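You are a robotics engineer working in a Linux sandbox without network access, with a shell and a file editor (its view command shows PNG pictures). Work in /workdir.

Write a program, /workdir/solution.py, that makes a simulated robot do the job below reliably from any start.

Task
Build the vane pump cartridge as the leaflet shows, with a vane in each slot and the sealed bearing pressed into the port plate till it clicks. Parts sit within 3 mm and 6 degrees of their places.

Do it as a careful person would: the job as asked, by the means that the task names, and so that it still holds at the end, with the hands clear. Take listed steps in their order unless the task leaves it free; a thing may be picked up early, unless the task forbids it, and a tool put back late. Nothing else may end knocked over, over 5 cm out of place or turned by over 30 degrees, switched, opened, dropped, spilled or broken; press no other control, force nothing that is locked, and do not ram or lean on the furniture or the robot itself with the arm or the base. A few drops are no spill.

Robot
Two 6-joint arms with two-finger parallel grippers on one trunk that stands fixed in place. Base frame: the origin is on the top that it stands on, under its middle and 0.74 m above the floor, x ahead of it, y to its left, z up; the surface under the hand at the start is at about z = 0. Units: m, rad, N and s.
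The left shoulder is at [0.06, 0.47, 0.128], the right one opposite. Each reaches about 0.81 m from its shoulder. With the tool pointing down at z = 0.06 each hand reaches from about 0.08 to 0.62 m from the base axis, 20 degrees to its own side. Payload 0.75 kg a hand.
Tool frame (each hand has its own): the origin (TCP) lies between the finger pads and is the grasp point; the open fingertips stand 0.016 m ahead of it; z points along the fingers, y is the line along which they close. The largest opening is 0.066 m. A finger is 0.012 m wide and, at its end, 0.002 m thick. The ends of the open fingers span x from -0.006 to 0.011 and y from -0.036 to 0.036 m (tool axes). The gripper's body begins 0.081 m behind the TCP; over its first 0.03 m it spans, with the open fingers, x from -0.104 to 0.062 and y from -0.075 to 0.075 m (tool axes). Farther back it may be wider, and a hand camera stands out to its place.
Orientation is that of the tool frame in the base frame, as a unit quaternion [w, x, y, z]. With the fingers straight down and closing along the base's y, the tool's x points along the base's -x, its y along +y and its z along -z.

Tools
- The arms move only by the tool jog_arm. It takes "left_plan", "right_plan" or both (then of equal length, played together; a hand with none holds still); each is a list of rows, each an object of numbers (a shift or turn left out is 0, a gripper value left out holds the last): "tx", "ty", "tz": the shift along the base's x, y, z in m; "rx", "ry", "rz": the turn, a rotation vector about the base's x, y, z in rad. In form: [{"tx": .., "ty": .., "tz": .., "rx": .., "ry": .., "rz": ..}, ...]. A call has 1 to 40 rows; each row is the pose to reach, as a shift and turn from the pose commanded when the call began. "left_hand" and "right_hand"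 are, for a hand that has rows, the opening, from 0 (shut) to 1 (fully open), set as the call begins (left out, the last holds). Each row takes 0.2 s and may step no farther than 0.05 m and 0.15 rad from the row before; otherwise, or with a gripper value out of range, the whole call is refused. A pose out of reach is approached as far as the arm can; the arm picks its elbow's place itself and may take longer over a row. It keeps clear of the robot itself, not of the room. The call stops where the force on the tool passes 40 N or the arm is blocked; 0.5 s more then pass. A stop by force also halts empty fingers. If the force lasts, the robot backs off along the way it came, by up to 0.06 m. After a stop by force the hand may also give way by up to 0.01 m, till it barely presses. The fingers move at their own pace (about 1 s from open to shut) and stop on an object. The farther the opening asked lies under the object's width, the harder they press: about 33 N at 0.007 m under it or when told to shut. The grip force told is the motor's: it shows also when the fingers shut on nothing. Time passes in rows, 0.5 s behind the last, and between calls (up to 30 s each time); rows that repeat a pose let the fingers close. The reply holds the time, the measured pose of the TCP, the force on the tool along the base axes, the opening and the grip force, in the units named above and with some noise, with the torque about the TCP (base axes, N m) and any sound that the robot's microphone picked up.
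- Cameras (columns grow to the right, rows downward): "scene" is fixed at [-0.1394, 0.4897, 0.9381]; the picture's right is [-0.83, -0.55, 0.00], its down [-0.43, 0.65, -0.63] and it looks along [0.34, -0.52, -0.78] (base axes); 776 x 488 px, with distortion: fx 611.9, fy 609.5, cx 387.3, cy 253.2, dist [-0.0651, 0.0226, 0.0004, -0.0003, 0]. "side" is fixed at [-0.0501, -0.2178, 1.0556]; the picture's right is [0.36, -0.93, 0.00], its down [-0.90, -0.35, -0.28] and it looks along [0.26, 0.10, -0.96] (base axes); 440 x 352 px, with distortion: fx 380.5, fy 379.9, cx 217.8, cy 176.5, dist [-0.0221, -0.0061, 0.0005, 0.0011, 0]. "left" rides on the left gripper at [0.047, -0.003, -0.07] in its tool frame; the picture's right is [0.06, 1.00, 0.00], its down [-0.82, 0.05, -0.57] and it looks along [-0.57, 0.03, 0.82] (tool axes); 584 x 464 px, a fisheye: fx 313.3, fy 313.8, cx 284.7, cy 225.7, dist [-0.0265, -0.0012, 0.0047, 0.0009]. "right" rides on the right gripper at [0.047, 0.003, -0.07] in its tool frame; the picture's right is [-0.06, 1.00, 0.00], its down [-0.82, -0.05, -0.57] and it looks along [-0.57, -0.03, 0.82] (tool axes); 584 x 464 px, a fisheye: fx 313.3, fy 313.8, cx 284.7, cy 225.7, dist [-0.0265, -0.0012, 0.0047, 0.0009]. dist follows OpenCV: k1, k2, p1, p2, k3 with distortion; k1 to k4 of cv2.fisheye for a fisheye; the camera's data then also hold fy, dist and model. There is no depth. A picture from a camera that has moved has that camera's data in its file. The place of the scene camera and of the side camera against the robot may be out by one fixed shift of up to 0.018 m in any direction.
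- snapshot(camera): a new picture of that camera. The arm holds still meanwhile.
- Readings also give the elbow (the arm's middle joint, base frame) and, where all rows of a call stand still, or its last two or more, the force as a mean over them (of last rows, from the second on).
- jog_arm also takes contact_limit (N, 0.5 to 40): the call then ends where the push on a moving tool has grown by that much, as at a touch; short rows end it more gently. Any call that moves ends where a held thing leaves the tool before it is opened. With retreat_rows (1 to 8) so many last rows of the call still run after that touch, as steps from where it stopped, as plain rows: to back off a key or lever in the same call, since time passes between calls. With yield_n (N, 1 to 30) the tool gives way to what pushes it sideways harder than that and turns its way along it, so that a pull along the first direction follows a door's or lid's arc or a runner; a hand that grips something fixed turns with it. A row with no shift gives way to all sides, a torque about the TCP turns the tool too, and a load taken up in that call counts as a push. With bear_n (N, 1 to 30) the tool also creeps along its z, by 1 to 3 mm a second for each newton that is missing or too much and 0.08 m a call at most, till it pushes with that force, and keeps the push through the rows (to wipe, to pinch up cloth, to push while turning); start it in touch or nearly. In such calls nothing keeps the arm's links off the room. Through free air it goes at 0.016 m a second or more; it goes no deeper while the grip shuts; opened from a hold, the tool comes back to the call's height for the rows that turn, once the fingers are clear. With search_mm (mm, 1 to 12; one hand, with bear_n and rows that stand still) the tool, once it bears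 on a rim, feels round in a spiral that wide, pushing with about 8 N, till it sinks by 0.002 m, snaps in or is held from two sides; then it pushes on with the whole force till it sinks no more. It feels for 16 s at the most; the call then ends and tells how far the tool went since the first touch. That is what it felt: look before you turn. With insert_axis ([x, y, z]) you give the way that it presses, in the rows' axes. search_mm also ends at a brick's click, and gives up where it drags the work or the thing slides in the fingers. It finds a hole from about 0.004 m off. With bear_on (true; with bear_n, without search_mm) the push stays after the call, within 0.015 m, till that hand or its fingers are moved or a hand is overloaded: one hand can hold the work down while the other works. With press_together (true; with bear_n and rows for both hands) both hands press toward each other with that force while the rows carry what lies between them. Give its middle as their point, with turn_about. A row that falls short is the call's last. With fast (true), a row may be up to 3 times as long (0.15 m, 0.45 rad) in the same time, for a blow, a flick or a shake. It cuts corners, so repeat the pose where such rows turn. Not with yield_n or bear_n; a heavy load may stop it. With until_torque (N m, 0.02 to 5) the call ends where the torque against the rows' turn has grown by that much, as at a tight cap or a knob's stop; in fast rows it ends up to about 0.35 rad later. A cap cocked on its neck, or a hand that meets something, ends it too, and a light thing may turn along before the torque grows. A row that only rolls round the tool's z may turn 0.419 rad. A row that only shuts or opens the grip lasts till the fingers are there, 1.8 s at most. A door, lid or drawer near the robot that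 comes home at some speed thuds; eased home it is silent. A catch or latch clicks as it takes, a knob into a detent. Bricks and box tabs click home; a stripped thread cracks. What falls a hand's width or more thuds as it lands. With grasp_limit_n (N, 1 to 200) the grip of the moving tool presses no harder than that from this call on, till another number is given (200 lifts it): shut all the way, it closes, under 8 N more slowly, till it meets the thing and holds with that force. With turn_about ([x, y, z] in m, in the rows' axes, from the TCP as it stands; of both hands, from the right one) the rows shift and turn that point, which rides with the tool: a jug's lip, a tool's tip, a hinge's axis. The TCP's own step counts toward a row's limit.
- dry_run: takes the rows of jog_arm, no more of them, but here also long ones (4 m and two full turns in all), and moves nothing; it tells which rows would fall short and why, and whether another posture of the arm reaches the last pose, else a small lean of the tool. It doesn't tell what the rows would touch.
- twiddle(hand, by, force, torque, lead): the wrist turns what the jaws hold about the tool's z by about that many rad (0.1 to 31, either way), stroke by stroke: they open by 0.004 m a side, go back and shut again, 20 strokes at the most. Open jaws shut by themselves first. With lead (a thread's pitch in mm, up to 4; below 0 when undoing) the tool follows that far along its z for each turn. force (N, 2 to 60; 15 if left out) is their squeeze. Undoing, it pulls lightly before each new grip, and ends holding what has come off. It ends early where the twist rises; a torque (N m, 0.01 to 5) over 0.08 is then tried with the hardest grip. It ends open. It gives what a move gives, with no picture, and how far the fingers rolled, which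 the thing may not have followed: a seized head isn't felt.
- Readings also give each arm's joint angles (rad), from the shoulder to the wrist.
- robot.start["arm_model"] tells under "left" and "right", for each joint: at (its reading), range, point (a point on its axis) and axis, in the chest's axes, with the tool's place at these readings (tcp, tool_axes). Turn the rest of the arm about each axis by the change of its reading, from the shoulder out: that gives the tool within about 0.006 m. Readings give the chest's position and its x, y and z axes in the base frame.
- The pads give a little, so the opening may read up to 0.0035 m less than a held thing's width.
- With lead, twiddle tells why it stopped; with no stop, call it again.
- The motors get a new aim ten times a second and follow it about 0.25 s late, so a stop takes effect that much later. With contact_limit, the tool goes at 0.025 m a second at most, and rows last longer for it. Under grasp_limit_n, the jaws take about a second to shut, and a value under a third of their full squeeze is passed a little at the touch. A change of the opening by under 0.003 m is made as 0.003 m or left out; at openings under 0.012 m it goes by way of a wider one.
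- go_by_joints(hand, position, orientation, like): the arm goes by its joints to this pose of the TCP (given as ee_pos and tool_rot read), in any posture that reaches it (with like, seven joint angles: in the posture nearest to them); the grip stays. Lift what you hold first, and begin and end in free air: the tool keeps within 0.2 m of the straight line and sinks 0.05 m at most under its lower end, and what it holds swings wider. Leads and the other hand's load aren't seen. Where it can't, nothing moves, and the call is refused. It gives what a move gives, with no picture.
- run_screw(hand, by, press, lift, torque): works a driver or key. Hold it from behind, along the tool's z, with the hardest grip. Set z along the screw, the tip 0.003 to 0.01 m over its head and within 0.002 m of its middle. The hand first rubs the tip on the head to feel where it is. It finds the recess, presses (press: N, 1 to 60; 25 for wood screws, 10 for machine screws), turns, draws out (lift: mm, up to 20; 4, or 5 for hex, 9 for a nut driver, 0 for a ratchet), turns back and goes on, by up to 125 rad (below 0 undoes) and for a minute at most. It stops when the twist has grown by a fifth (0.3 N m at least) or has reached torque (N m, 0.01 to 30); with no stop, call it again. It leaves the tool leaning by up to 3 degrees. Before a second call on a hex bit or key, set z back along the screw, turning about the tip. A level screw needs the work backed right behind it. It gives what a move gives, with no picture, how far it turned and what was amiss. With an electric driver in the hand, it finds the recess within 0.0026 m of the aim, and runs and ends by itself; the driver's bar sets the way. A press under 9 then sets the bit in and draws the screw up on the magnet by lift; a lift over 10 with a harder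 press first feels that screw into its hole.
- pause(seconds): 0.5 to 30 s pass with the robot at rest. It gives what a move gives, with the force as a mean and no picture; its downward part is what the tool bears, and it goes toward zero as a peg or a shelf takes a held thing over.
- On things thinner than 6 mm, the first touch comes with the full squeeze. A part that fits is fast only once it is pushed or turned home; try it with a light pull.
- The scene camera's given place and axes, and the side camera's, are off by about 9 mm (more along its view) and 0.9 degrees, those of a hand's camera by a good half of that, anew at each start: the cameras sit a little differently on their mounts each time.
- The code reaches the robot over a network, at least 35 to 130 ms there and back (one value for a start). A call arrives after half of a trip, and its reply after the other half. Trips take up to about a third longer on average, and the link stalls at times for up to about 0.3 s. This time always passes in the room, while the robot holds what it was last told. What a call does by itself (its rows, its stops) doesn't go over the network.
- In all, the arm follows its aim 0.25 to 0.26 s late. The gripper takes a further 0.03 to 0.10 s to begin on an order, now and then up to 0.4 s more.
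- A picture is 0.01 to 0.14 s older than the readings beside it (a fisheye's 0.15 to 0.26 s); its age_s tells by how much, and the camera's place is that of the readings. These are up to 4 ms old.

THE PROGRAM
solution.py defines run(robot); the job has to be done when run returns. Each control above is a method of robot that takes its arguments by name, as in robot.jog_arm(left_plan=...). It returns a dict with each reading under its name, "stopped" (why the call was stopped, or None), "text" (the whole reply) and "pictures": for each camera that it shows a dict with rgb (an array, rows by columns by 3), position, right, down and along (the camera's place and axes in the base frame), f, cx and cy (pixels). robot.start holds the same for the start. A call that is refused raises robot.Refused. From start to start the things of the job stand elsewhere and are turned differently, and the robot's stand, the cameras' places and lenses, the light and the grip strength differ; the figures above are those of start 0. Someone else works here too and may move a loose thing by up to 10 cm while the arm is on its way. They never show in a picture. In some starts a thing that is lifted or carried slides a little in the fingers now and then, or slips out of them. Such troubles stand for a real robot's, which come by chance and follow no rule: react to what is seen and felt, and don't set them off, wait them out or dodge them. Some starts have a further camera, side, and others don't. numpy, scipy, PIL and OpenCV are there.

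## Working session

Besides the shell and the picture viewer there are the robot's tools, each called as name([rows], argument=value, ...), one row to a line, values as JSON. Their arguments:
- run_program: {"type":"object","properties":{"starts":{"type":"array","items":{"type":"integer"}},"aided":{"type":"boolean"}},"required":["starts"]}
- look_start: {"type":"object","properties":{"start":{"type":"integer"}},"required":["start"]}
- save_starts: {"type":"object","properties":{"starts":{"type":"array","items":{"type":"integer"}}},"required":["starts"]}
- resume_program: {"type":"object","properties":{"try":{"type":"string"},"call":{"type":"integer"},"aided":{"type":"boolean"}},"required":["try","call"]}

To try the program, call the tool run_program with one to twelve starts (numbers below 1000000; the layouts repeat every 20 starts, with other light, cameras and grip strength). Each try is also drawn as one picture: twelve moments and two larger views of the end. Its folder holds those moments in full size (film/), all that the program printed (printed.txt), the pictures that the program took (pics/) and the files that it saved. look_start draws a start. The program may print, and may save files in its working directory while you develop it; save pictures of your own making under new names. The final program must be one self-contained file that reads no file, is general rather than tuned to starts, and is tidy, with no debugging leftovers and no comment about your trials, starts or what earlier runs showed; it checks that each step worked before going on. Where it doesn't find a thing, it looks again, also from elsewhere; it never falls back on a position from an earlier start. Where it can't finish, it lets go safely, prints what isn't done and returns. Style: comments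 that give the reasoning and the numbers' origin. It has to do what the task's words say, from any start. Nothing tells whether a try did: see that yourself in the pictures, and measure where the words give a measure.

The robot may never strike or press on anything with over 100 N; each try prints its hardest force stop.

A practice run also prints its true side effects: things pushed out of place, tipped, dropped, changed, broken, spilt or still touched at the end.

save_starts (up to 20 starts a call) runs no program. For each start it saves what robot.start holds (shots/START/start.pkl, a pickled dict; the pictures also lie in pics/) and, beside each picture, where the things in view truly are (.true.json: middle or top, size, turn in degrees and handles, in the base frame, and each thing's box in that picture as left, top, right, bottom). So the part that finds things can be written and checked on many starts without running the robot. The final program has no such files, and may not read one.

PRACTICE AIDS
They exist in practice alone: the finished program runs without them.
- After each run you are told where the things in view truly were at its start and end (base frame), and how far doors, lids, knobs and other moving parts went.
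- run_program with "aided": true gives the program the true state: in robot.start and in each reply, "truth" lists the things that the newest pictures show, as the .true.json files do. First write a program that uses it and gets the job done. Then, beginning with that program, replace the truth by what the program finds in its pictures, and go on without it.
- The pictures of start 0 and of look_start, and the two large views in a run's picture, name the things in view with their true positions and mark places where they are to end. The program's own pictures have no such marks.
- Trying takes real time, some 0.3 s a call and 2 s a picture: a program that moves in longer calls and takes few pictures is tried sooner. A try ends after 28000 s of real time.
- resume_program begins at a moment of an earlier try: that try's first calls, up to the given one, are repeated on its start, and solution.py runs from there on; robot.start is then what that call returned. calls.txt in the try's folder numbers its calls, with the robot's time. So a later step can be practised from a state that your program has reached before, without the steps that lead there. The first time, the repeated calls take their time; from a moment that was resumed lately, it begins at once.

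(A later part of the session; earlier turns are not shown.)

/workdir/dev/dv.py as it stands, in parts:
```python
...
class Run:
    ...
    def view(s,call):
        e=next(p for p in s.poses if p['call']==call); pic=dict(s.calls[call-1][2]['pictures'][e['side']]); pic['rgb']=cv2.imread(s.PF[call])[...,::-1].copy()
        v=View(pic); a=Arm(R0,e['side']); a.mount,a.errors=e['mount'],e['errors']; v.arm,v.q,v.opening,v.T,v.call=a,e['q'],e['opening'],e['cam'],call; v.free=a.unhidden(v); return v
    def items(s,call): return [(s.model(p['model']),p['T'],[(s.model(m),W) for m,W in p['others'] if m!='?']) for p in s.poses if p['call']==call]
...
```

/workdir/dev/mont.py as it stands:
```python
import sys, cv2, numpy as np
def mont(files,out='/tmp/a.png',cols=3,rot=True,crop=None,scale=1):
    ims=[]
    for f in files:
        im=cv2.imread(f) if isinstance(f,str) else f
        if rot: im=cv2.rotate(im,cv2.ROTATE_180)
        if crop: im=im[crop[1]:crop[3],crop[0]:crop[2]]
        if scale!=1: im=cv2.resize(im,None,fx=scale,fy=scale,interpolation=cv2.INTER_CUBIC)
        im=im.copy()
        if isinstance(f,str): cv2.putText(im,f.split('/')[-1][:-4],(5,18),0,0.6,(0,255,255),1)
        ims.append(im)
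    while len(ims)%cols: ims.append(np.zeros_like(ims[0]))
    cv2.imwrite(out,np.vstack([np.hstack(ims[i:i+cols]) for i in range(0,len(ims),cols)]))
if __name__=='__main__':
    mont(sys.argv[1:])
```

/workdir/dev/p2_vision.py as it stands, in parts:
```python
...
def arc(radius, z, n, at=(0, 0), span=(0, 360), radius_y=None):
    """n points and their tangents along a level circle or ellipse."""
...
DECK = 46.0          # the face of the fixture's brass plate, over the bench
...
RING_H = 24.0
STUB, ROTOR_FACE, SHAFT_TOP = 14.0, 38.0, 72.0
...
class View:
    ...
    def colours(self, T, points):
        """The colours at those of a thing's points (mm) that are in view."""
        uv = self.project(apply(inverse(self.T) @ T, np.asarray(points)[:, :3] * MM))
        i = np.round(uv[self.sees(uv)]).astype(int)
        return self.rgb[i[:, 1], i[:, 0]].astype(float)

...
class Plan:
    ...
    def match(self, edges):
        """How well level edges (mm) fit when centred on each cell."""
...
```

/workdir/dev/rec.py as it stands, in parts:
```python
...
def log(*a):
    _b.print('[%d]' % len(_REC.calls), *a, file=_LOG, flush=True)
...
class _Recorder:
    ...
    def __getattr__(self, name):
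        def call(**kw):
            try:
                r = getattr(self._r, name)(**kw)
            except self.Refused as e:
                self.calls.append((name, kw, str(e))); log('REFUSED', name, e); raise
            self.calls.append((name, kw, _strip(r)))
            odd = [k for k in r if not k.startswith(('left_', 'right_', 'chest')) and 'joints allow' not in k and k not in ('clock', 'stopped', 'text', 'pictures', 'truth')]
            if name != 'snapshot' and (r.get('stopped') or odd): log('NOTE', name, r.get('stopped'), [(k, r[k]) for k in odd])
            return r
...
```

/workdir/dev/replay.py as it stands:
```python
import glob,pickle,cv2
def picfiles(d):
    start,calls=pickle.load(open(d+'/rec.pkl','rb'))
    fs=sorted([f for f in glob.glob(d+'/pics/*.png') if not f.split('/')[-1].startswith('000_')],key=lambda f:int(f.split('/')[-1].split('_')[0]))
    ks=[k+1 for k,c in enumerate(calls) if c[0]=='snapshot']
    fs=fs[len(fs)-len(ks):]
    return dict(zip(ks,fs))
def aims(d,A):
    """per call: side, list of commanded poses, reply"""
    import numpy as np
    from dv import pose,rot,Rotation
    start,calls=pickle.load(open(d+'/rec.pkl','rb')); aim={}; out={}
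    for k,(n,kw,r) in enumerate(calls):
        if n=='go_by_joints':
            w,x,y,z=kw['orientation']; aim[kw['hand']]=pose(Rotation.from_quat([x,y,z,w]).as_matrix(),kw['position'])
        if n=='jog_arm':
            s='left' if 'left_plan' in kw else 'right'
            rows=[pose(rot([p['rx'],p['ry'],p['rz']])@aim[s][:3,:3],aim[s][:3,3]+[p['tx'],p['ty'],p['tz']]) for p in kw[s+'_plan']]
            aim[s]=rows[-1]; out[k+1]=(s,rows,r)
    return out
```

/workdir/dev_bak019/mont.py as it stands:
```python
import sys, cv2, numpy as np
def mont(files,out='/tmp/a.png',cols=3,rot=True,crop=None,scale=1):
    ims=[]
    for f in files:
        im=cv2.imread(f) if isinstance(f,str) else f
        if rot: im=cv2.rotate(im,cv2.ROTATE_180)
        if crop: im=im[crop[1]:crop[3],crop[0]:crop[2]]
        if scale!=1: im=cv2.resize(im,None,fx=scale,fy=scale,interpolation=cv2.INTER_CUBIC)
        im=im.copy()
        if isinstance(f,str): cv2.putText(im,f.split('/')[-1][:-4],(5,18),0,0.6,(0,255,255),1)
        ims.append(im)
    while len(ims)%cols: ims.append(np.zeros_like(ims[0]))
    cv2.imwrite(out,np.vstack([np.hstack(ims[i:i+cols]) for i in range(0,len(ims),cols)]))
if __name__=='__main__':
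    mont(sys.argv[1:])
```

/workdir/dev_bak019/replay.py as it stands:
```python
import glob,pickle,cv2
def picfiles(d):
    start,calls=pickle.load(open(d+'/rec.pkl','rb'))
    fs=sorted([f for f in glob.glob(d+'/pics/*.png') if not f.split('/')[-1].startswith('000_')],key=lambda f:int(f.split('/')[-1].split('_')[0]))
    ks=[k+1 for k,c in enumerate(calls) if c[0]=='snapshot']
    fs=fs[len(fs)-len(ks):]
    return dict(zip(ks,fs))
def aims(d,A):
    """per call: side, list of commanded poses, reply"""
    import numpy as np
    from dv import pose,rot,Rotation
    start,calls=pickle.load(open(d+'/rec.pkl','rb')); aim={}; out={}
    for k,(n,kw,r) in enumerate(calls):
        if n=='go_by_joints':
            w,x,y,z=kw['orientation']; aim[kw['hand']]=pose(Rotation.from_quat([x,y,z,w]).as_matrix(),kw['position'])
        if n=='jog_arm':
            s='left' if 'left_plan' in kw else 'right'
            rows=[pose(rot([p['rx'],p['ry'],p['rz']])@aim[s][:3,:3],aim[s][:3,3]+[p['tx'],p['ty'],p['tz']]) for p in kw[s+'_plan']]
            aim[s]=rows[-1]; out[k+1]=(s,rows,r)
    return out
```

View /tmp/a.png

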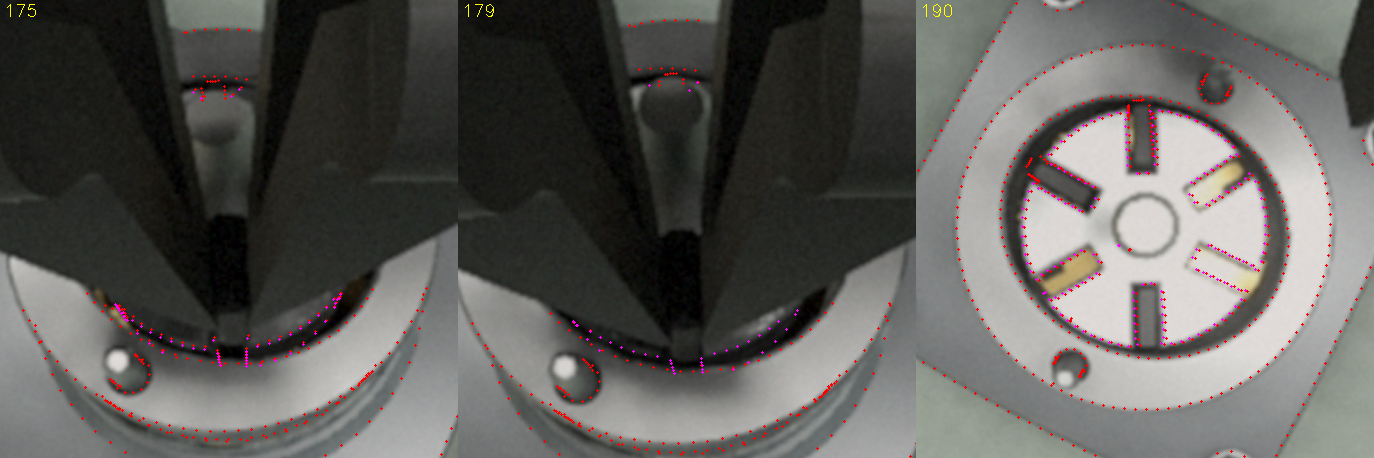

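```bash
cd /workdir/runs; for s in 21 24 26 27 31; do echo "#### $s"; grep -E "===|felt|seated False|SETBACK|wide| at " 021_start$s/log.txt | sed 's/\[[ 0-9.]*24. *\]//; s/\[[ 0-9.]*19. *\]//' | cut -c1-110; done
```

```text
#### 21
[43] === direct cam ring  left lean 0 cost 0.4 [0.28 0.05]
[49] === SETBACK the cam ring is not where it was
[57] === found cam ring  merit 1.36 [412.04 207.81  -2.64   0.53   0.69 116.53]
[57] === direct cam ring  left lean 0 cost 0.4 [0.28 0.05]
[85]  at [ 0.56  0.63  2.15 -0.07  0.04  0.29]
[90] === direct rotor [26.8  26.98 38.  ] left lean 0 cost 0.0 [0.28 0.05]
[102]   wide 0.60 0.59
[115]  at [-0.72  0.13  3.05 -0.04  0.01  0.17]
[120] === direct vane  right lean -10 cost 2.1 [0.28 0.03]
[146]  at [ 0.86  0.43 13.21 -0.34  0.6   0.28]
[151] === direct vane  right lean -15 cost 2.3 [0.27 0.04]
[171]  at [-0.09  0.06 13.76 -0.11  0.1  -0.25]
[176] === direct vane  right lean 10 cost 12.5 [0.3  0.06]
  at [ 0.48 -0.24 16.3   0.18 -0.48 -0.11]
[203] === direct vane  right lean -20 cost 7.7 [0.31 0.04]
[225]  at [ 0.52  0.26 16.61  0.24 -0.24 -0.11]
[230] === direct vane  right lean 15 cost 12.8 [0.29 0.07]
   wide 0.00 0.81
[250]  at [ 0.36 -0.32 15.7  -0.11  0.09  0.05]
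[255] === direct vane  left lean -35 cost 12.0 [0.27 0.06]
[275]  at [ 0.47  1.36 13.37 -0.12 -0.1  -0.28]
[280] === direct port plate  right lean 20 cost 1.3 [0.29 0.05]
[307]  at [-1.19  0.18 15.59 -0.23  0.28  0.26]
[308]  felt [-0.19  5.08 12.58 -2.34  0.17 -1.95]
[309]  felt [-0.64  4.27 11.04 -1.78  0.5  -4.39]
[312]   wide 0.57 0.76
[328]  at [-0.75  8.6  36.08 -1.01  0.25 -3.61]
[329]  felt [ 2.09 12.73 35.83  0.49 -0.35 -2.39]
[330]  felt [ 0.36  7.03 35.87 -0.61  0.17 -3.64]
[333]   wide 0.59 0.78
[349]  at [-1.2   9.04 33.74 -0.01 -0.01 -3.31]
[350]  felt [-1.16  6.61 33.75 -1.83  0.76 -3.64]
[352]  felt [ 0.47  0.43 11.46 -0.78  0.68 -3.22]
[364]  at [ 0.43 -0.85  2.04 -0.06  0.14 -0.15]
[369] === direct bearing [13.95 14.   10.  ] right lean 20 cost 2.9 [0.29 0.05]
[392]  at [-0.47  0.25  5.82  0.03 -0.15 -0.96]
#### 24
[43] === direct cam ring  left lean 0 cost 0.4 [0.28 0.05]
[71]  at [ 0.41  0.18  1.73  0.02  0.21 -0.01]
[76] === direct rotor [26.8  26.98 38.  ] left lean 0 cost 0.0 [0.28 0.05]
[102]  at [-0.75 -0.25  1.87 -0.05  0.03 -0.09]
[107] === direct vane  right lean -20 cost 2.1 [0.28 0.03]
[127]  at [-1.76 -0.15 24.72 -0.04  0.84  0.17]
[129]  felt [-1.59  1.13 11.98  0.81  1.26 -0.14]
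[134] === direct vane  right lean -15 cost 2.3 [0.26 0.04]
[154]  at [ 0.04  1.11 12.81  0.02  0.03  0.69]
[159] === direct vane  right lean 10 cost 13.1 [0.3  0.07]
[173]   wide 0.46 0.34
[181]  at [ 0.72  0.67 20.65  0.37 -0.52  0.11]
[182]  felt [ 1.32  0.52 12.9   0.2  -1.71 -1.69]
[185] NOTE jog_arm stopped in row 6 (right hand): the force on the tool passed its limit at 40 N (the readings
[186] NOTE go_by_joints None [('stops so far', '1, the hardest at 40 N')]
[186] === SETBACK stopped in row 6 (right hand): the force on the tool passed its limit at 40 N (the readings 
[187] NOTE jog_arm None [('stops so far', '1, the hardest at 40 N')]
[188] NOTE jog_arm None [('stops so far', '1, the hardest at 40 N')]
[189] NOTE jog_arm None [('stops so far', '1, the hardest at 40 N')]
 === direct vane  right lean -30 cost 11.9 [0.3  0.04]
 NOTE jog_arm None [('stops so far', '1, the hardest at 40 N')]
 NOTE jog_arm None [('stops so far', '1, the hardest at 40 N')]
 NOTE jog_arm None [('stops so far', '1, the hardest at 40 N')]
 NOTE jog_arm None [('stops so far', '1, the hardest at 40 N')]
 NOTE jog_arm None [('stops so far', '1, the hardest at 40 N')]
 NOTE jog_arm None [('stops so far', '1, the hardest at 40 N')]
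[201] NOTE jog_arm None [('stops so far', '1, the hardest at 40 N')]
[203] NOTE jog_arm None [('stops so far', '1, the hardest at 40 N')]
[204] NOTE jog_arm None [('stops so far', '1, the hardest at 40 N')]
[205] NOTE jog_arm None [('stops so far', '1, the hardest at 40 N')]
[207] NOTE jog_arm None [('stops so far', '1, the hardest at 40 N')]
[209] NOTE jog_arm None [('stops so far', '1, the hardest at 40 N')]
[211] NOTE jog_arm None [('stops so far', '1, the hardest at 40 N')]
[213] NOTE jog_arm None [('stops so far', '1, the hardest at 40 N')]
[214] NOTE jog_arm None [('stops so far', '1, the hardest at 40 N')]
[214]  at [ 0.04  0.31 12.72  0.3  -0.13  0.99]
[215] NOTE jog_arm None [('stops so far', '1, the hardest at 40 N')]
[216] NOTE jog_arm None [('stops so far', '1, the hardest at 40 N')]
[217] NOTE jog_arm None [('stops so far', '1, the hardest at 40 N')]
[218] NOTE jog_arm None [('stops so far', '1, the hardest at 40 N')]
[219] === direct vane  right lean 15 cost 13.0 [0.28 0.08]
[220] NOTE jog_arm None [('stops so far', '1, the hardest at 40 N')]
[221] NOTE jog_arm None [('stops so far', '1, the hardest at 40 N')]
[222] NOTE jog_arm None [('stops so far', '1, the hardest at 40 N')]
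[224] NOTE jog_arm None [('stops so far', '1, the hardest at 40 N')]
[226] NOTE jog_arm None [('stops so far', '1, the hardest at 40 N')]
[228] NOTE jog_arm None [('stops so far', '1, the hardest at 40 N')]
[230] NOTE jog_arm None [('stops so far', '1, the hardest at 40 N')]
[231] NOTE jog_arm None [('stops so far', '1, the hardest at 40 N')]
[232] NOTE jog_arm None [('stops so far', '1, the hardest at 40 N')]
[233]   wide 0.00 0.84
[234] NOTE jog_arm None [('stops so far', '1, the hardest at 40 N')]
[235]   wide 0.26 0.62
[236] NOTE jog_arm None [('stops so far', '1, the hardest at 40 N')]
[238] NOTE jog_arm None [('stops so far', '1, the hardest at 40 N')]
 NOTE jog_arm None [('stops so far', '1, the hardest at 40 N')]
 NOTE jog_arm None [('stops so far', '1, the hardest at 40 N')]
 NOTE jog_arm None [('stops so far', '1, the hardest at 40 N')]
  at [ 0.    2.22 13.12  0.09 -0.01  0.41]
 NOTE jog_arm None [('stops so far', '1, the hardest at 40 N')]
 NOTE jog_arm None [('stops so far', '1, the hardest at 40 N')]
 NOTE jog_arm None [('stops so far', '1, the hardest at 40 N')]
 NOTE jog_arm None [('stops so far', '1, the hardest at 40 N')]
 === direct vane [ 7.   2.4 24. ] left lean -35 cost 9.2 [0.26 0.07]
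 NOTE jog_arm None [('stops so far', '1, the hardest at 40 N')]
[250] NOTE jog_arm None [('stops so far', '1, the hardest at 40 N')]
[251] NOTE jog_arm None [('stops so far', '1, the hardest at 40 N')]
[253] NOTE jog_arm None [('stops so far', '1, the hardest at 40 N')]
[255] NOTE jog_arm None [('stops so far', '1, the hardest at 40 N')]
[257] NOTE jog_arm None [('stops so far', '1, the hardest at 40 N')]
[258] NOTE jog_arm None [('stops so far', '1, the hardest at 40 N')]
[259] NOTE jog_arm None [('stops so far', '1, the hardest at 40 N')]
[261] NOTE jog_arm None [('stops so far', '1, the hardest at 40 N')]
[263] NOTE jog_arm None [('stops so far', '1, the hardest at 40 N')]
[265] NOTE jog_arm None [('stops so far', '1, the hardest at 40 N')]
[267] NOTE jog_arm None [('stops so far', '1, the hardest at 40 N')]
[268] NOTE jog_arm None [('stops so far', '1, the hardest at 40 N')]
[268]  at [-0.35  1.52 25.65  0.07  0.89  0.23]
[269] NOTE jog_arm stopped in row 2 (left hand): it sank and bears again, or is held from two sides; the comma
[270] NOTE go_by_joints None [('stops so far', '1, the hardest at 40 N')]
[270]  felt [ 2.33  1.88 12.05  3.27  2.22  0.7 ]
[271] NOTE jog_arm None [('stops so far', '1, the hardest at 40 N')]
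[272] NOTE jog_arm None [('stops so far', '1, the hardest at 40 N')]
[273] NOTE jog_arm None [('stops so far', '1, the hardest at 40 N')]
[274] NOTE jog_arm None [('stops so far', '1, the hardest at 40 N')]
[275] === direct port plate  right lean 20 cost 1.0 [0.28 0.05]
[276] NOTE jog_arm None [('stops so far', '1, the hardest at 40 N')]
[277] NOTE jog_arm None [('stops so far', '1, the hardest at 40 N')]
[278] NOTE jog_arm None [('stops so far', '1, the hardest at 40 N')]
[279] NOTE jog_arm None [('stops so far', '1, the hardest at 40 N')]
[281] NOTE jog_arm None [('stops so far', '1, the hardest at 40 N')]
[283] NOTE jog_arm None [('stops so far', '1, the hardest at 40 N')]
[285] NOTE jog_arm None [('stops so far', '1, the hardest at 40 N')]
[287] NOTE jog_arm None [('stops so far', '1, the hardest at 40 N')]
[288] NOTE jog_arm None [('stops so far', '1, the hardest at 40 N')]
[289] NOTE jog_arm None [('stops so far', '1, the hardest at 40 N')]
[291] NOTE jog_arm None [('stops so far', '1, the hardest at 40 N')]
[293] NOTE jog_arm None [('stops so far', '1, the hardest at 40 N')]
[295] NOTE jog_arm None [('stops so far', '1, the hardest at 40 N')]
[297] NOTE jog_arm None [('stops so far', '1, the hardest at 40 N')]
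[299] NOTE jog_arm None [('stops so far', '1, the hardest at 40 N')]
[301] NOTE jog_arm None [('stops so far', '1, the hardest at 40 N')]
[303] NOTE jog_arm None [('stops so far', '1, the hardest at 40 N')]
[305] NOTE jog_arm None [('stops so far', '1, the hardest at 40 N')]
[307] NOTE jog_arm None [('stops so far', '1, the hardest at 40 N')]
[308] NOTE jog_arm None [('stops so far', '1, the hardest at 40 N')]
[309] NOTE jog_arm None [('stops so far', '1, the hardest at 40 N')]
[310] NOTE jog_arm None [('stops so far', '1, the hardest at 40 N')]
[311] NOTE jog_arm None [('stops so far', '1, the hardest at 40 N')]
[312] NOTE jog_arm None [('stops so far', '1, the hardest at 40 N')]
[312]  at [ 0.16  0.24 -0.07  0.32  0.32 -1.61]
[313] NOTE jog_arm None [('stops so far', '1, the hardest at 40 N')]
[314] NOTE jog_arm None [('stops so far', '1, the hardest at 40 N')]
[315] NOTE jog_arm None [('stops so far', '1, the hardest at 40 N')]
[316] NOTE jog_arm None [('stops so far', '1, the hardest at 40 N')]
[317] === direct bearing [13.95 14.   10.  ] left lean -10 cost 2.2 [0.28 0.05]
[318] NOTE jog_arm None [('stops so far', '1, the hardest at 40 N')]
[319] NOTE jog_arm None [('stops so far', '1, the hardest at 40 N')]
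[320] NOTE jog_arm None [('stops so far', '1, the hardest at 40 N')]
[321] NOTE jog_arm None [('stops so far', '1, the hardest at 40 N')]
[323] NOTE jog_arm None [('stops so far', '1, the hardest at 40 N')]
[325] NOTE jog_arm None [('stops so far', '1, the hardest at 40 N')]
[327] NOTE jog_arm None [('stops so far', '1, the hardest at 40 N')]
[329] NOTE jog_arm None [('stops so far', '1, the hardest at 40 N')]
[330] NOTE jog_arm None [('stops so far', '1, the hardest at 40 N')]
[331] NOTE jog_arm None [('stops so far', '1, the hardest at 40 N')]
[333] NOTE jog_arm None [('stops so far', '1, the hardest at 40 N')]
[335] NOTE jog_arm None [('stops so far', '1, the hardest at 40 N')]
[337] NOTE jog_arm None [('stops so far', '1, the hardest at 40 N')]
[339] NOTE jog_arm None [('stops so far', '1, the hardest at 40 N')]
[341] NOTE jog_arm None [('stops so far', '1, the hardest at 40 N')]
[343] NOTE jog_arm None [('stops so far', '1, the hardest at 40 N')]
[345] NOTE jog_arm None [('stops so far', '1, the hardest at 40 N')]
[347] NOTE jog_arm None [('stops so far', '1, the hardest at 40 N')]
[348] NOTE jog_arm None [('stops so far', '1, the hardest at 40 N')]
[349] NOTE jog_arm None [('stops so far', '1, the hardest at 40 N')]
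[349]  at [-0.19 -0.13  4.98 -0.23  0.11 -0.09]
[350] NOTE jog_arm None [('stops so far', '1, the hardest at 40 N')]
[351] NOTE jog_arm None [('stops so far', '1, the hardest at 40 N')]
[352] NOTE jog_arm None [('stops so far', '1, the hardest at 40 N')]
[353] NOTE jog_arm None [('stops so far', '1, the hardest at 40 N')]
[355] NOTE jog_arm None [('stops so far', '1, the hardest at 40 N')]
[356] NOTE jog_arm None [('stops so far', '1, the hardest at 40 N')]
[357] NOTE jog_arm None [('stops so far', '1, the hardest at 40 N')]
[359] NOTE jog_arm None [('stops so far', '1, the hardest at 40 N')]
[361] NOTE jog_arm None [('stops so far', '1, the hardest at 40 N')]
[363] NOTE jog_arm None [('stops so far', '1, the hardest at 40 N')]
[365] NOTE jog_arm None [('stops so far', '1, the hardest at 40 N')]
[366] NOTE jog_arm None [('stops so far', '1, the hardest at 40 N')]
[367] NOTE jog_arm None [('stops so far', '1, the hardest at 40 N')]
[368] NOTE jog_arm None [('stops so far', '1, the hardest at 40 N')]
[369] NOTE jog_arm None [('stops so far', '1, the hardest at 40 N')]
[370] NOTE jog_arm None [('stops so far', '1, the hardest at 40 N')]
[371] NOTE jog_arm None [('heard', 'snap'), ('stops so far', '1, the hardest at 40 N')]
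[372] NOTE jog_arm None [('stops so far', '1, the hardest at 40 N')]
[373] NOTE jog_arm None [('stops so far', '1, the hardest at 40 N')]
[374] NOTE jog_arm None [('stops so far', '1, the hardest at 40 N')]
#### 26
[43] === direct cam ring  left lean 0 cost 0.3 [0.28 0.05]
[74]  at [-1.17 -0.9   2.03  0.36 -0.    0.24]
[79] === direct rotor [26.8  26.98 38.  ] left lean 0 cost 0.0 [0.28 0.05]
[105]  at [-1.54 -0.43  1.44 -0.2  -0.1  -0.04]
[110] === direct vane  right lean -20 cost 2.1 [0.28 0.03]
[136]  at [ 0.18 -0.21 12.46  0.14  0.27  0.02]
[141] === direct vane  right lean -15 cost 2.3 [0.27 0.04]
[165]  at [-0.85  0.16 13.55  0.18  0.04  0.3 ]
[170] === direct vane  right lean -25 cost 8.4 [0.3  0.04]
  at [-0.55 -0.32 13.52 -0.04 -0.19  0.54]
 === direct vane  left lean -25 cost 4.7 [0.29 0.07]
[222]  at [ 0.64  0.42 13.46 -0.36 -0.01  0.2 ]
[227] === direct vane  left lean -15 cost 2.8 [0.26 0.06]
[252]  at [ 0.06 -0.44 12.39 -0.04 -0.03 -0.08]
[257] === direct vane  left lean -10 cost 2.3 [0.3  0.06]
[282]  at [-0.03 -0.06 23.87 -0.52 -0.3   0.16]
[284]  felt [-1.03 -0.1  10.92 -1.53  0.96 -0.08]
[289] === direct port plate  right lean 20 cost 1.0 [0.28 0.05]
[318]  at [ 1.06 -0.78  1.77  0.11 -0.24 -0.27]
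[323] === direct bearing [13.95 14.   10.  ] left lean 0 cost 2.1 [0.29 0.05]
[353]  at [-0.67  0.09  4.75  0.13  0.17  0.01]
#### 27
[43] === direct cam ring  left lean 0 cost 0.4 [0.29 0.05]
[70]  at [ 1.73  0.48 31.57  1.58 -1.41 -0.95]
[72]  felt [ 1.28  0.18 21.76  2.14 -1.15 -0.55]
[74]  felt [ 0.77  0.1   2.45  0.86 -1.5  -0.29]
[79] === direct rotor [26.8  26.98 38.  ] left lean 0 cost 0.0 [0.29 0.05]
[94]   wide 0.58 0.59
[102]  at [-0.08  0.45  1.94  0.23 -0.18  0.28]
[107] === direct vane  right lean -20 cost 2.1 [0.29 0.03]
[127]  at [ 0.03 -0.16 13.06  0.23  0.22  0.27]
[132] === direct vane  right lean -15 cost 2.2 [0.27 0.04]
[154]  at [-0.28  0.64 13.8   0.11 -0.03  0.72]
[159] === direct vane  left lean -20 cost 6.6 [0.29 0.08]
[181]  at [-0.53  0.1  13.77 -0.17  0.01  0.03]
[186] === direct vane  left lean -15 cost 3.4 [0.31 0.06]
[207]  at [-0.39  0.87 13.68 -0.65  0.4   0.51]
[212] === direct vane  left lean -10 cost 2.3 [0.27 0.06]
[235]  at [-0.29 -0.15 13.5  -0.05 -0.11  0.1 ]
 === direct vane [ 7.   2.4 24. ] left lean -5 cost 2.3 [0.31 0.04]
[260]  at [ 0.05 -0.56 12.37 -0.09 -0.05 -0.86]
[265] === direct port plate  right lean 20 cost 1.0 [0.29 0.05]
[292]  at [ 0.23  0.34  0.98  0.25  0.17 -0.05]
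[297] === direct bearing [13.95 14.   10.  ] right lean 20 cost 2.9 [0.29 0.05]
[322]  at [-0.02  0.08  4.47  0.01  0.17  0.04]
#### 31
[51] === found port plate  merit 1.49 [  54.27 -133.68   -0.44    0.09    0.3    98.45]
[51] === direct cam ring  left lean 10 cost 1.2 [ 0.28 -0.06]
[78]  at [ 1.73  0.51 21.5   0.35 -0.62  0.05]
[80]  felt [ 1.07  0.08  8.56 -0.38  0.82  0.51]
[82]  felt [ 0.99 -0.16  2.63 -0.72  0.59  0.55]
[87] === direct rotor [26.8  26.98 38.  ] right lean 0 cost 0.0 [ 0.29 -0.05]
[111]  at [-0.91  0.14  2.4  -0.14  0.22 -0.14]
[116] === direct vane  right lean -15 cost 1.8 [ 0.27 -0.04]
[138]  at [-0.42  0.01 15.07 -0.04  0.21 -0.13]
[143] === direct vane  right lean -10 cost 2.1 [ 0.28 -0.08]
[165]  at [-0.02 -0.44 13.59  0.13  0.23  0.37]
[170] === direct vane  right lean -15 cost 1.9 [ 0.3  -0.07]
  at [ 1.81  0.67 13.04 -0.01 -0.17  0.57]
 === direct vane  right lean -5 cost 2.2 [ 0.28 -0.03]
[219]  at [-0.09  0.37 13.37  0.08  0.07 -0.21]
[224] === direct vane  right lean -10 cost 2.0 [ 0.26 -0.07]
  at [-0.78  0.63 13.18 -0.07  0.22  0.42]
 === direct vane [ 7.   2.4 24. ] right lean -5 cost 2.2 [ 0.3  -0.04]
[268]  at [ 0.18  0.39 14.14  0.04 -0.02  0.39]
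[273] === direct port plate  right lean 0 cost 0.0 [ 0.28 -0.06]
[297]  at [-0.51 -0.15  4.33  0.1   0.15  0.16]
[298]  felt [-0.41 -0.06  3.04 -1.61  0.76 -0.82]
[303] === direct bearing [13.95 14.   10.  ] right lean 0 cost 2.0 [ 0.28 -0.06]
[344]  at [ 2.15  3.7  19.75 -0.22  0.05  0.12]
[346]  felt [0.38 0.07 2.89 0.35 0.03 0.3 ]
```

```bash
cd /workdir/dev; sed -i "s/k not in ('clock', 'stopped', 'text', 'pictures', 'truth')/k not in ('clock', 'stopped', 'text', 'pictures', 'truth', 'stops so far')/" rec.py; cat > lg.sh <<'E'
awk -F'[][]' -v a=$2 -v b=$3 '$2>=a && $2<=b' /workdir/runs/$1*/log.txt | grep -v "stops so far" | cut -c1-150
E
sh lg.sh 021_start21 290 310; echo; sh lg.sh 021_start31 320 347;  echo; sh lg.sh 021_start27 60 75
```

```text
[291]   sight port plate 1 score 0.75 n 223 [ 0.03 -0.08  0.01  0.16  0.02  0.11] tilt 0.2
[291]  pick off [-0.22 -0.64  0.31 -0.07 -0.09 -0.19]
[292]  closed 35.8 33.2 [0.1, -0.4, 6.2]
[294]  lifted 35.8 [0.5, 0.2, -10.2]
[295]   held port plate score 0.82 n 178 [-0.51  0.23  0.38 -0.61  0.62  0.14] w 35.8
[297]   held port plate score 0.82 n 179 [ 0.02 -0.1   0.13 -0.31 -0.13 -0.13] w 35.8
[297]   sight fixture 9 score 0.56 n 419 [-0.15  0.13  0.93 -0.15  0.09 -0.04] tilt 0.7
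[299]   held port plate score 0.82 n 178 [-0.    0.18 -0.32  0.62 -0.03  0.1 ] w 35.8
[299]   sight fixture 9 score 0.33 n 162 [-1.44  0.73  0.79  0.65 -0.08 -0.22] tilt 0.1
[299]  seat off [ 1.33  1.88 -4.59  1.26 -0.58  0.08]
[301]   held port plate score 0.83 n 178 [ 0.   -0.01 -0.04  0.01 -0.04 -0.04] w 35.8
[301]   sight fixture 9 score 0.34 n 156 [-1.31  0.95  1.58  0.61 -0.04 -0.21] tilt 0.1
[301]  seat off [-0.31  0.96 -0.99  0.07  0.01 -0.23]
[303]   held port plate score 0.84 n 178 [-0.   -0.01 -0.01  0.    0.   -0.  ] w 35.8
[303]   sight fixture 9 score 0.33 n 156 [-1.22  1.11  1.37  0.63 -0.08 -0.23] tilt 0.1
[303]  seat off [-0.46  0.58 -2.31  0.15 -0.06  0.02]
[304]   sink 8.0 lag 1.8 [ 0.55 -0.48] [1.8, 1.5, 0.7]
[305]   sink 8.0 lag 2.4 [ 0.6  -0.36] [1.5, 1.9, 1.2]
[306]   sink 8.0 lag 5.5 [1.06 0.06] [2.9, 4.8, 7.0]
[307]   sink 5.5 lag 9.4 [ 1.14 -0.03] [1.8, 3.1, 9.4]
[307]  at [-1.19  0.18 15.59 -0.23  0.28  0.26]
[308] NOTE jog_arm None [('the right tool went since the first touch', [-0.0013, -0.0056, -0.0031])]
[308]  felt [-0.19  5.08 12.58 -2.34  0.17 -1.95]
[309] NOTE jog_arm None [('the right tool went since the first touch', [0.0004, 0.0012, -0.0015])]
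[309]  felt [-0.64  4.27 11.04 -1.78  0.5  -4.39]

[321]   sight bearing 1 score 0.82 n 164 [0.07 0.09 0.37 0.1  0.05 0.  ] tilt 0.6
[321]  pick off [-2.87 -3.26  0.3   0.06 -0.1   0.57]
[322]  closed 26.9 33.0 [2.5, 0.5, 5.6]
[324]  lifted 26.9 [-0.2, 0.9, -5.8]
[325]   held bearing score 0.85 n 141 [-0.03 -3.05  0.01  0.35 -0.03 -0.  ] w 26.9
[328]   held bearing score 0.86 n 140 [-0.13  0.11  0.28  0.45  0.06  0.  ] w 26.9
[328]   sight fixture 10 score 0.75 n 474 [ 0.81  0.13 -1.84 -0.19  0.26  0.23] tilt 0.8
[330]   held bearing score 0.85 n 140 [ 0.06 -0.09 -0.16 -0.55  0.17 -0.  ] w 26.9
[330]   sight fixture 10 score 0.72 n 419 [0.2  0.95 0.61 0.2  0.12 0.03] tilt 0.6
[330]  seat off [-4.26 11.18  0.73 -0.6  -0.05 -1.84]
[332]   held bearing score 0.87 n 140 [-0.22 -0.04  0.26 -0.21  0.52 -0.  ] w 26.9
[332]   sight fixture 10 score 0.73 n 398 [-0.13 -0.13 -0.18  0.13  0.14 -0.44] tilt 0.4
[332]  seat off [ 0.1   3.69 -1.55 -0.03  0.34 -0.11]
[334]   held bearing score 0.87 n 140 [ 0.06  0.   -0.07  0.05 -0.15  0.  ] w 26.9
[334]   sight fixture 10 score 0.75 n 391 [ 0.1   0.23 -0.11  0.2   0.08 -0.14] tilt 0.2
[334]  seat off [ 0.67  4.   -2.27  0.39 -0.24  0.13]
[336]   held bearing score 0.88 n 140 [ 0.    0.02  0.01  0.05 -0.01  0.  ] w 26.9
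[336]   sight fixture 10 score 0.75 n 393 [-0.08 -0.05  0.07  0.03  0.07 -0.2 ] tilt 0.1
[336]  seat off [ 1.27  3.64 -3.72  0.29 -0.21  0.11]
[338]   held bearing score 0.88 n 140 [-0.01 -0.    0.04 -0.02  0.    0.  ] w 26.9
[338]   sight fixture 10 score 0.75 n 394 [ 0.05 -0.16 -0.1  -0.04 -0.05 -0.11] tilt 0.2
[338]  seat off [ 1.83  4.37 -2.89  0.32 -0.26 -0.12]
[340]   held bearing score 0.87 n 140 [ 0.01 -0.01 -0.02 -0.02 -0.   -0.  ] w 26.9
[340]   sight fixture 10 score 0.75 n 391 [-0.05  0.34  0.1   0.02 -0.02  0.09] tilt 0.2
[340]  seat off [ 1.5   4.05 -3.66  0.63 -0.24 -0.22]
[342]   held bearing score 0.90 n 140 [-0.03 -0.01  0.02 -0.08  0.12 -0.  ] w 26.9
[342]   sight fixture 10 score 0.75 n 390 [-0.28 -0.25 -0.05  0.07  0.17 -0.09] tilt 0.0
[342]  seat off [ 2.4   4.77 -3.17  0.59 -0.29 -0.13]
[343]   sink 8.0 lag 7.0 [-2.31 -3.29] [2.2, 2.4, 14.1]
[344]   sink 4.0 lag 10.8 [-2.33 -3.3 ] [-0.2, 1.2, 16.8]
[344]  at [ 2.15  3.7  19.75 -0.22  0.05  0.12]
[345] NOTE jog_arm stopped in row 2 (right hand): it sank and bears again, or is held from two sides; the commanded pose is now the measured one [('th
[346]  felt [0.38 0.07 2.89 0.35 0.03 0.3 ]

[61]   held cam ring score 0.69 n 124 [ 0.01  0.01  0.01 -0.01  0.07  0.09] w 11.0
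[61]   sight fixture 1 score 0.62 n 182 [ 0.35  0.13 -0.18 -0.42  0.19  0.01] tilt 0.2
[61]  seat off [-0.53 -0.93 -0.48  0.11 -0.19 -0.01]
[63]   held cam ring score 0.74 n 125 [ 0.26  0.2  -0.04  0.33 -0.5  -0.25] w 11.0
[63]   sight fixture 1 score 0.68 n 176 [-0.3  -0.13  0.4   0.39 -0.33 -0.03] tilt 0.6
[63]  seat off [ 2.02  0.63 -0.23 -0.08 -0.13 -0.34]
[65]   held cam ring score 0.68 n 125 [-0.36 -0.26  0.03 -0.5   0.66  0.38] w 11.0
[65]   sight fixture 1 score 0.71 n 183 [-0.17 -0.09 -0.11 -0.08  0.14 -0.01] tilt 0.5
[65]  seat off [-1.08 -0.69 -0.08 -0.5   0.51  0.5 ]
[67]   held cam ring score 0.75 n 126 [ 0.69  0.46 -0.18  0.92 -1.12 -0.83] w 11.0
[67]   sight fixture 1 score 0.56 n 183 [ 0.26  0.01 -0.14 -0.21  0.26  0.12] tilt 0.4
[67]  seat off [ 0.8   0.66  0.02  1.12 -1.32 -1.12]
[68]   sink 8.0 lag 3.8 [-0.97 -0.19] [-0.3, 0.5, 4.1]
[69]   sink 7.2 lag 6.7 [-1.65 -0.08] [-0.6, 1.2, 9.1]
[70]   sink 4.3 lag 9.7 [-1.64 -0.27] [-2.1, 2.5, 14.5]
[70]  at [ 1.73  0.48 31.57  1.58 -1.41 -0.95]
[71] NOTE jog_arm stopped in row 2 (left hand): it sank and bears again, or is held from two sides; the commanded pose is now the measured one [('the 
[72]  felt [ 1.28  0.18 21.76  2.14 -1.15 -0.55]
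[73] NOTE jog_arm stopped in row 2 (left hand): it sank and bears again, or is held from two sides; the commanded pose is now the measured one [('the 
[74]  felt [ 0.77  0.1   2.45  0.86 -1.5  -0.29]
```

```bash
cd /workdir/dev; python3 see.py 021_start21 255,280,297,303,312,362 1.6 145 3
```

```text
Traceback (most recent call last):
  File "/workdir/dev/see.py", line 10, in <module>
    f=PF[c]
      ~~^^^
KeyError: 362
```

View /tmp/a.png

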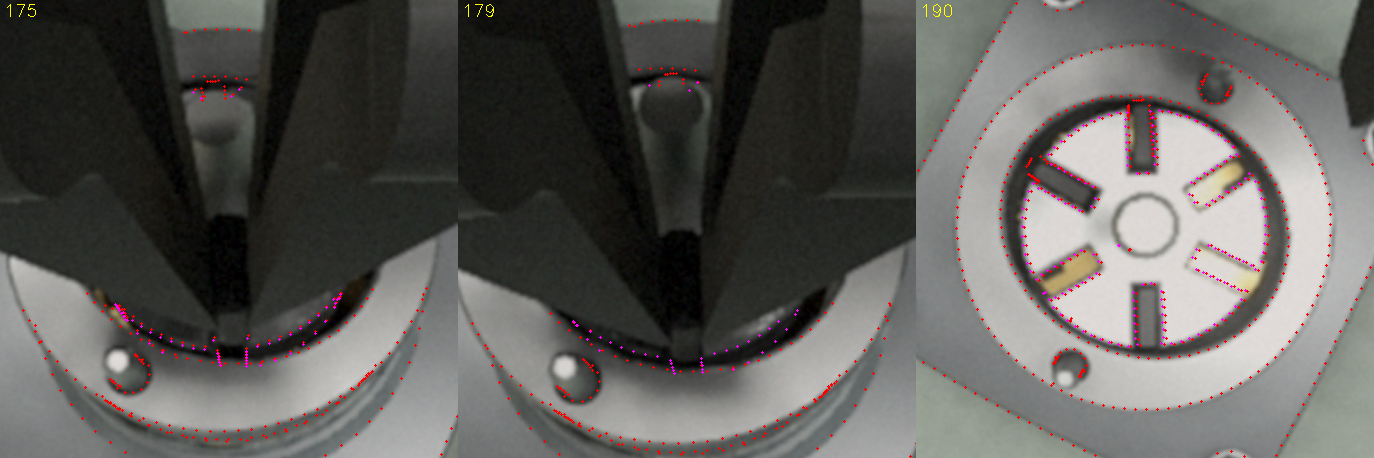

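```bash
cd /workdir/dev; sh lg.sh 021_start21 354 365 | grep -v "held\|sink"; python3 see.py 021_start21 255,280,297,303,312,359 1.6 145 3
```

```text
[355]   sight fixture 9 score 0.56 n 587 [ 1.49 -1.84 -4.16 -0.08  0.16 -0.31] tilt 0.3
[357]   sight fixture 9 score 0.52 n 138 [-2.12  1.26  1.88  0.08 -0.25  0.65] tilt 0.1
[357]  seat off [  3.05  -0.34 -10.3    0.48  -0.22  -0.67]
[359]   sight fixture 9 score 0.54 n 127 [ 0.05  0.48  0.76 -0.03 -0.1   0.1 ] tilt 0.1
[359]  seat off [ 0.65 -0.28 -2.47  0.24  0.02 -0.18]
[364]  at [ 0.43 -0.85  2.04 -0.06  0.14 -0.15]
```

View /tmp/a.png

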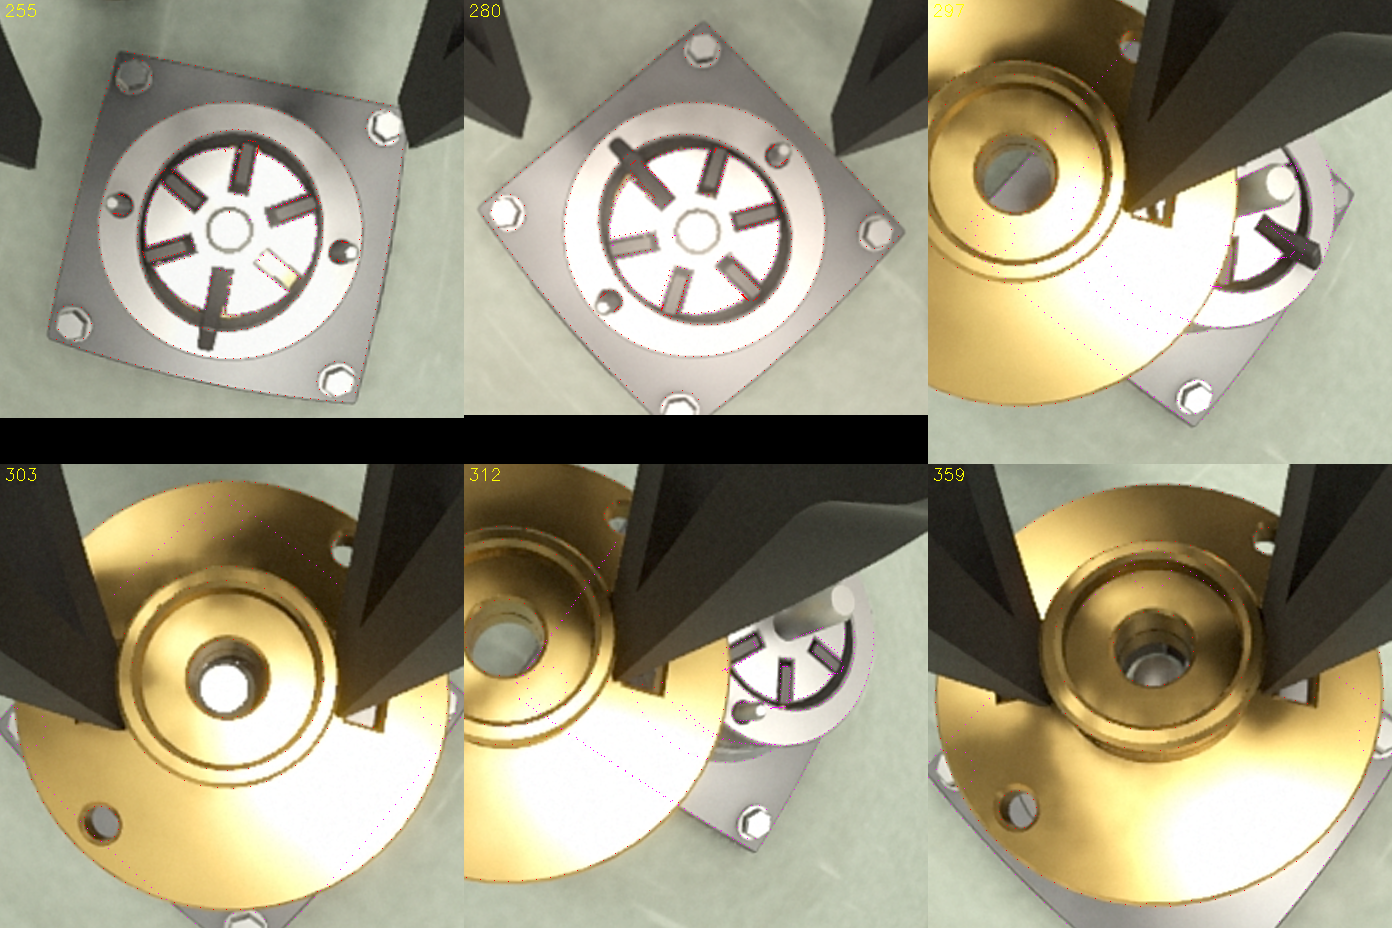

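```bash
cd /workdir/dev; cat > t40.py <<'E'
from dv import *
import re
def steps(view,T,paths):
    out=[]
    for p in paths:
        g=np.log(view.colours(T,p).mean(1)+15)
        out.append(abs(g[3:]-g[:-3]).max() if len(g)>4 else 0)
    return max(out)
for d in sorted(glob.glob('/workdir/runs/021*')):
    R=Run(d.split('/')[-1])
    for l in open(d+'/log.txt'):
        m=re.match(r'\[(\d+)\]\s+slot',l)
        if m:
            c=int(m.group(1)); v=R.view(c); it=R.items(c); F=it[0][1]; Ro=it[1][1]
            a=steps(v,F,[arc(36.5,DECK+RING_H,190,span=(s+15,s+165)) for s in (0,180)])
            b=steps(v,Ro,[arc(10.3,ROTOR_FACE,130)])
            e=steps(v,Ro,[arc(22,ROTOR_FACE,24,span=(s+14,s+46)) for s in range(0,360,60)])
            print(d[-2:],c,'%.2f %.2f %.2f'%(a,b,e),l.split('slot')[1].strip()[:30])
E
python3 t40.py
```

```text
21 151 0.10 0.01 0.01 18 brassy 0.00 r/b 1.15 [115. 
21 176 0.05 0.01 0.01 18 brassy 0.00 r/b 1.14 [147. 
21 203 0.14 0.07 0.03 18 brassy 0.00 r/b 1.14 [119. 
21 230 0.12 0.01 0.09 18 brassy 0.00 r/b 1.12 [128.5
21 255 1.40 0.03 0.04 18 brassy 0.00 r/b 1.17 [74.5 
21 280 1.33 0.01 0.02 18 brassy 0.00 r/b 1.19 [163.5
22 167 0.17 0.01 0.01 18 brassy 0.11 r/b 1.05 [111. 
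22 196 0.06 0.01 0.01 18 brassy 0.00 r/b 1.05 [126. 
22 228 0.07 0.01 0.05 18 brassy 0.00 r/b 1.04 [116. 
22 363 0.05 0.60 0.16 18 brassy 0.00 r/b 1.04 [92.  
22 394 0.25 0.02 0.17 18 brassy 0.00 r/b 1.04 [104.5
22 436 1.37 0.01 0.02 18 brassy 0.00 r/b 1.04 [83.  
24 134 0.09 0.03 0.16 18 brassy 0.17 r/b 1.03 [80.5 
24 159 0.05 0.02 0.03 18 brassy 0.00 r/b 1.03 [102.5
24 190 0.13 0.09 0.03 18 brassy 0.00 r/b 1.02 [84.5 
24 219 0.22 0.02 0.20 18 brassy 0.00 r/b 1.02 [89. 8
24 248 0.06 0.02 0.04 18 brassy 0.00 r/b 1.04 [96.5 
24 275 0.06 0.01 0.02 18 brassy 0.00 r/b 0.98 [146.5
26 141 0.09 0.01 0.03 18 brassy 0.17 r/b 1.09 [91. 8
26 170 0.05 0.01 0.02 18 brassy 0.00 r/b 1.07 [109.5
26 195 0.12 0.02 0.13 18 brassy 0.00 r/b 1.07 [91. 9
26 227 0.14 0.08 0.03 18 brassy 0.00 r/b 1.13 [110. 
26 257 0.09 0.01 0.02 18 brassy 0.00 r/b 1.12 [129.5
26 289 0.27 0.01 0.18 18 brassy 0.00 r/b 1.12 [111.5
27 132 0.24 0.01 0.05 18 brassy 0.00 r/b 1.09 [104.5
27 159 0.23 0.02 0.01 18 brassy 0.00 r/b 1.09 [136.5
27 186 0.06 0.10 0.05 18 brassy 0.00 r/b 1.05 [121. 
27 212 0.18 0.08 0.23 18 brassy 0.00 r/b 1.06 [120.5
27 240 0.07 0.01 0.04 18 brassy 0.00 r/b 1.06 [120.5
27 265 0.13 0.10 0.03 18 brassy 0.00 r/b 1.06 [124. 
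31 143 0.06 0.01 0.01 18 brassy 0.00 r/b 0.98 [126. 
31 170 0.09 0.05 0.04 18 brassy 0.00 r/b 0.97 [112. 
31 196 0.11 0.01 0.13 18 brassy 0.00 r/b 0.97 [107. 
31 224 0.08 0.03 0.03 18 brassy 0.00 r/b 0.97 [116.5
31 248 0.05 0.01 0.01 18 brassy 0.00 r/b 0.98 [131. 
31 273 0.07 0.02 0.04 18 brassy 0.00 r/b 0.97 [101. 
```

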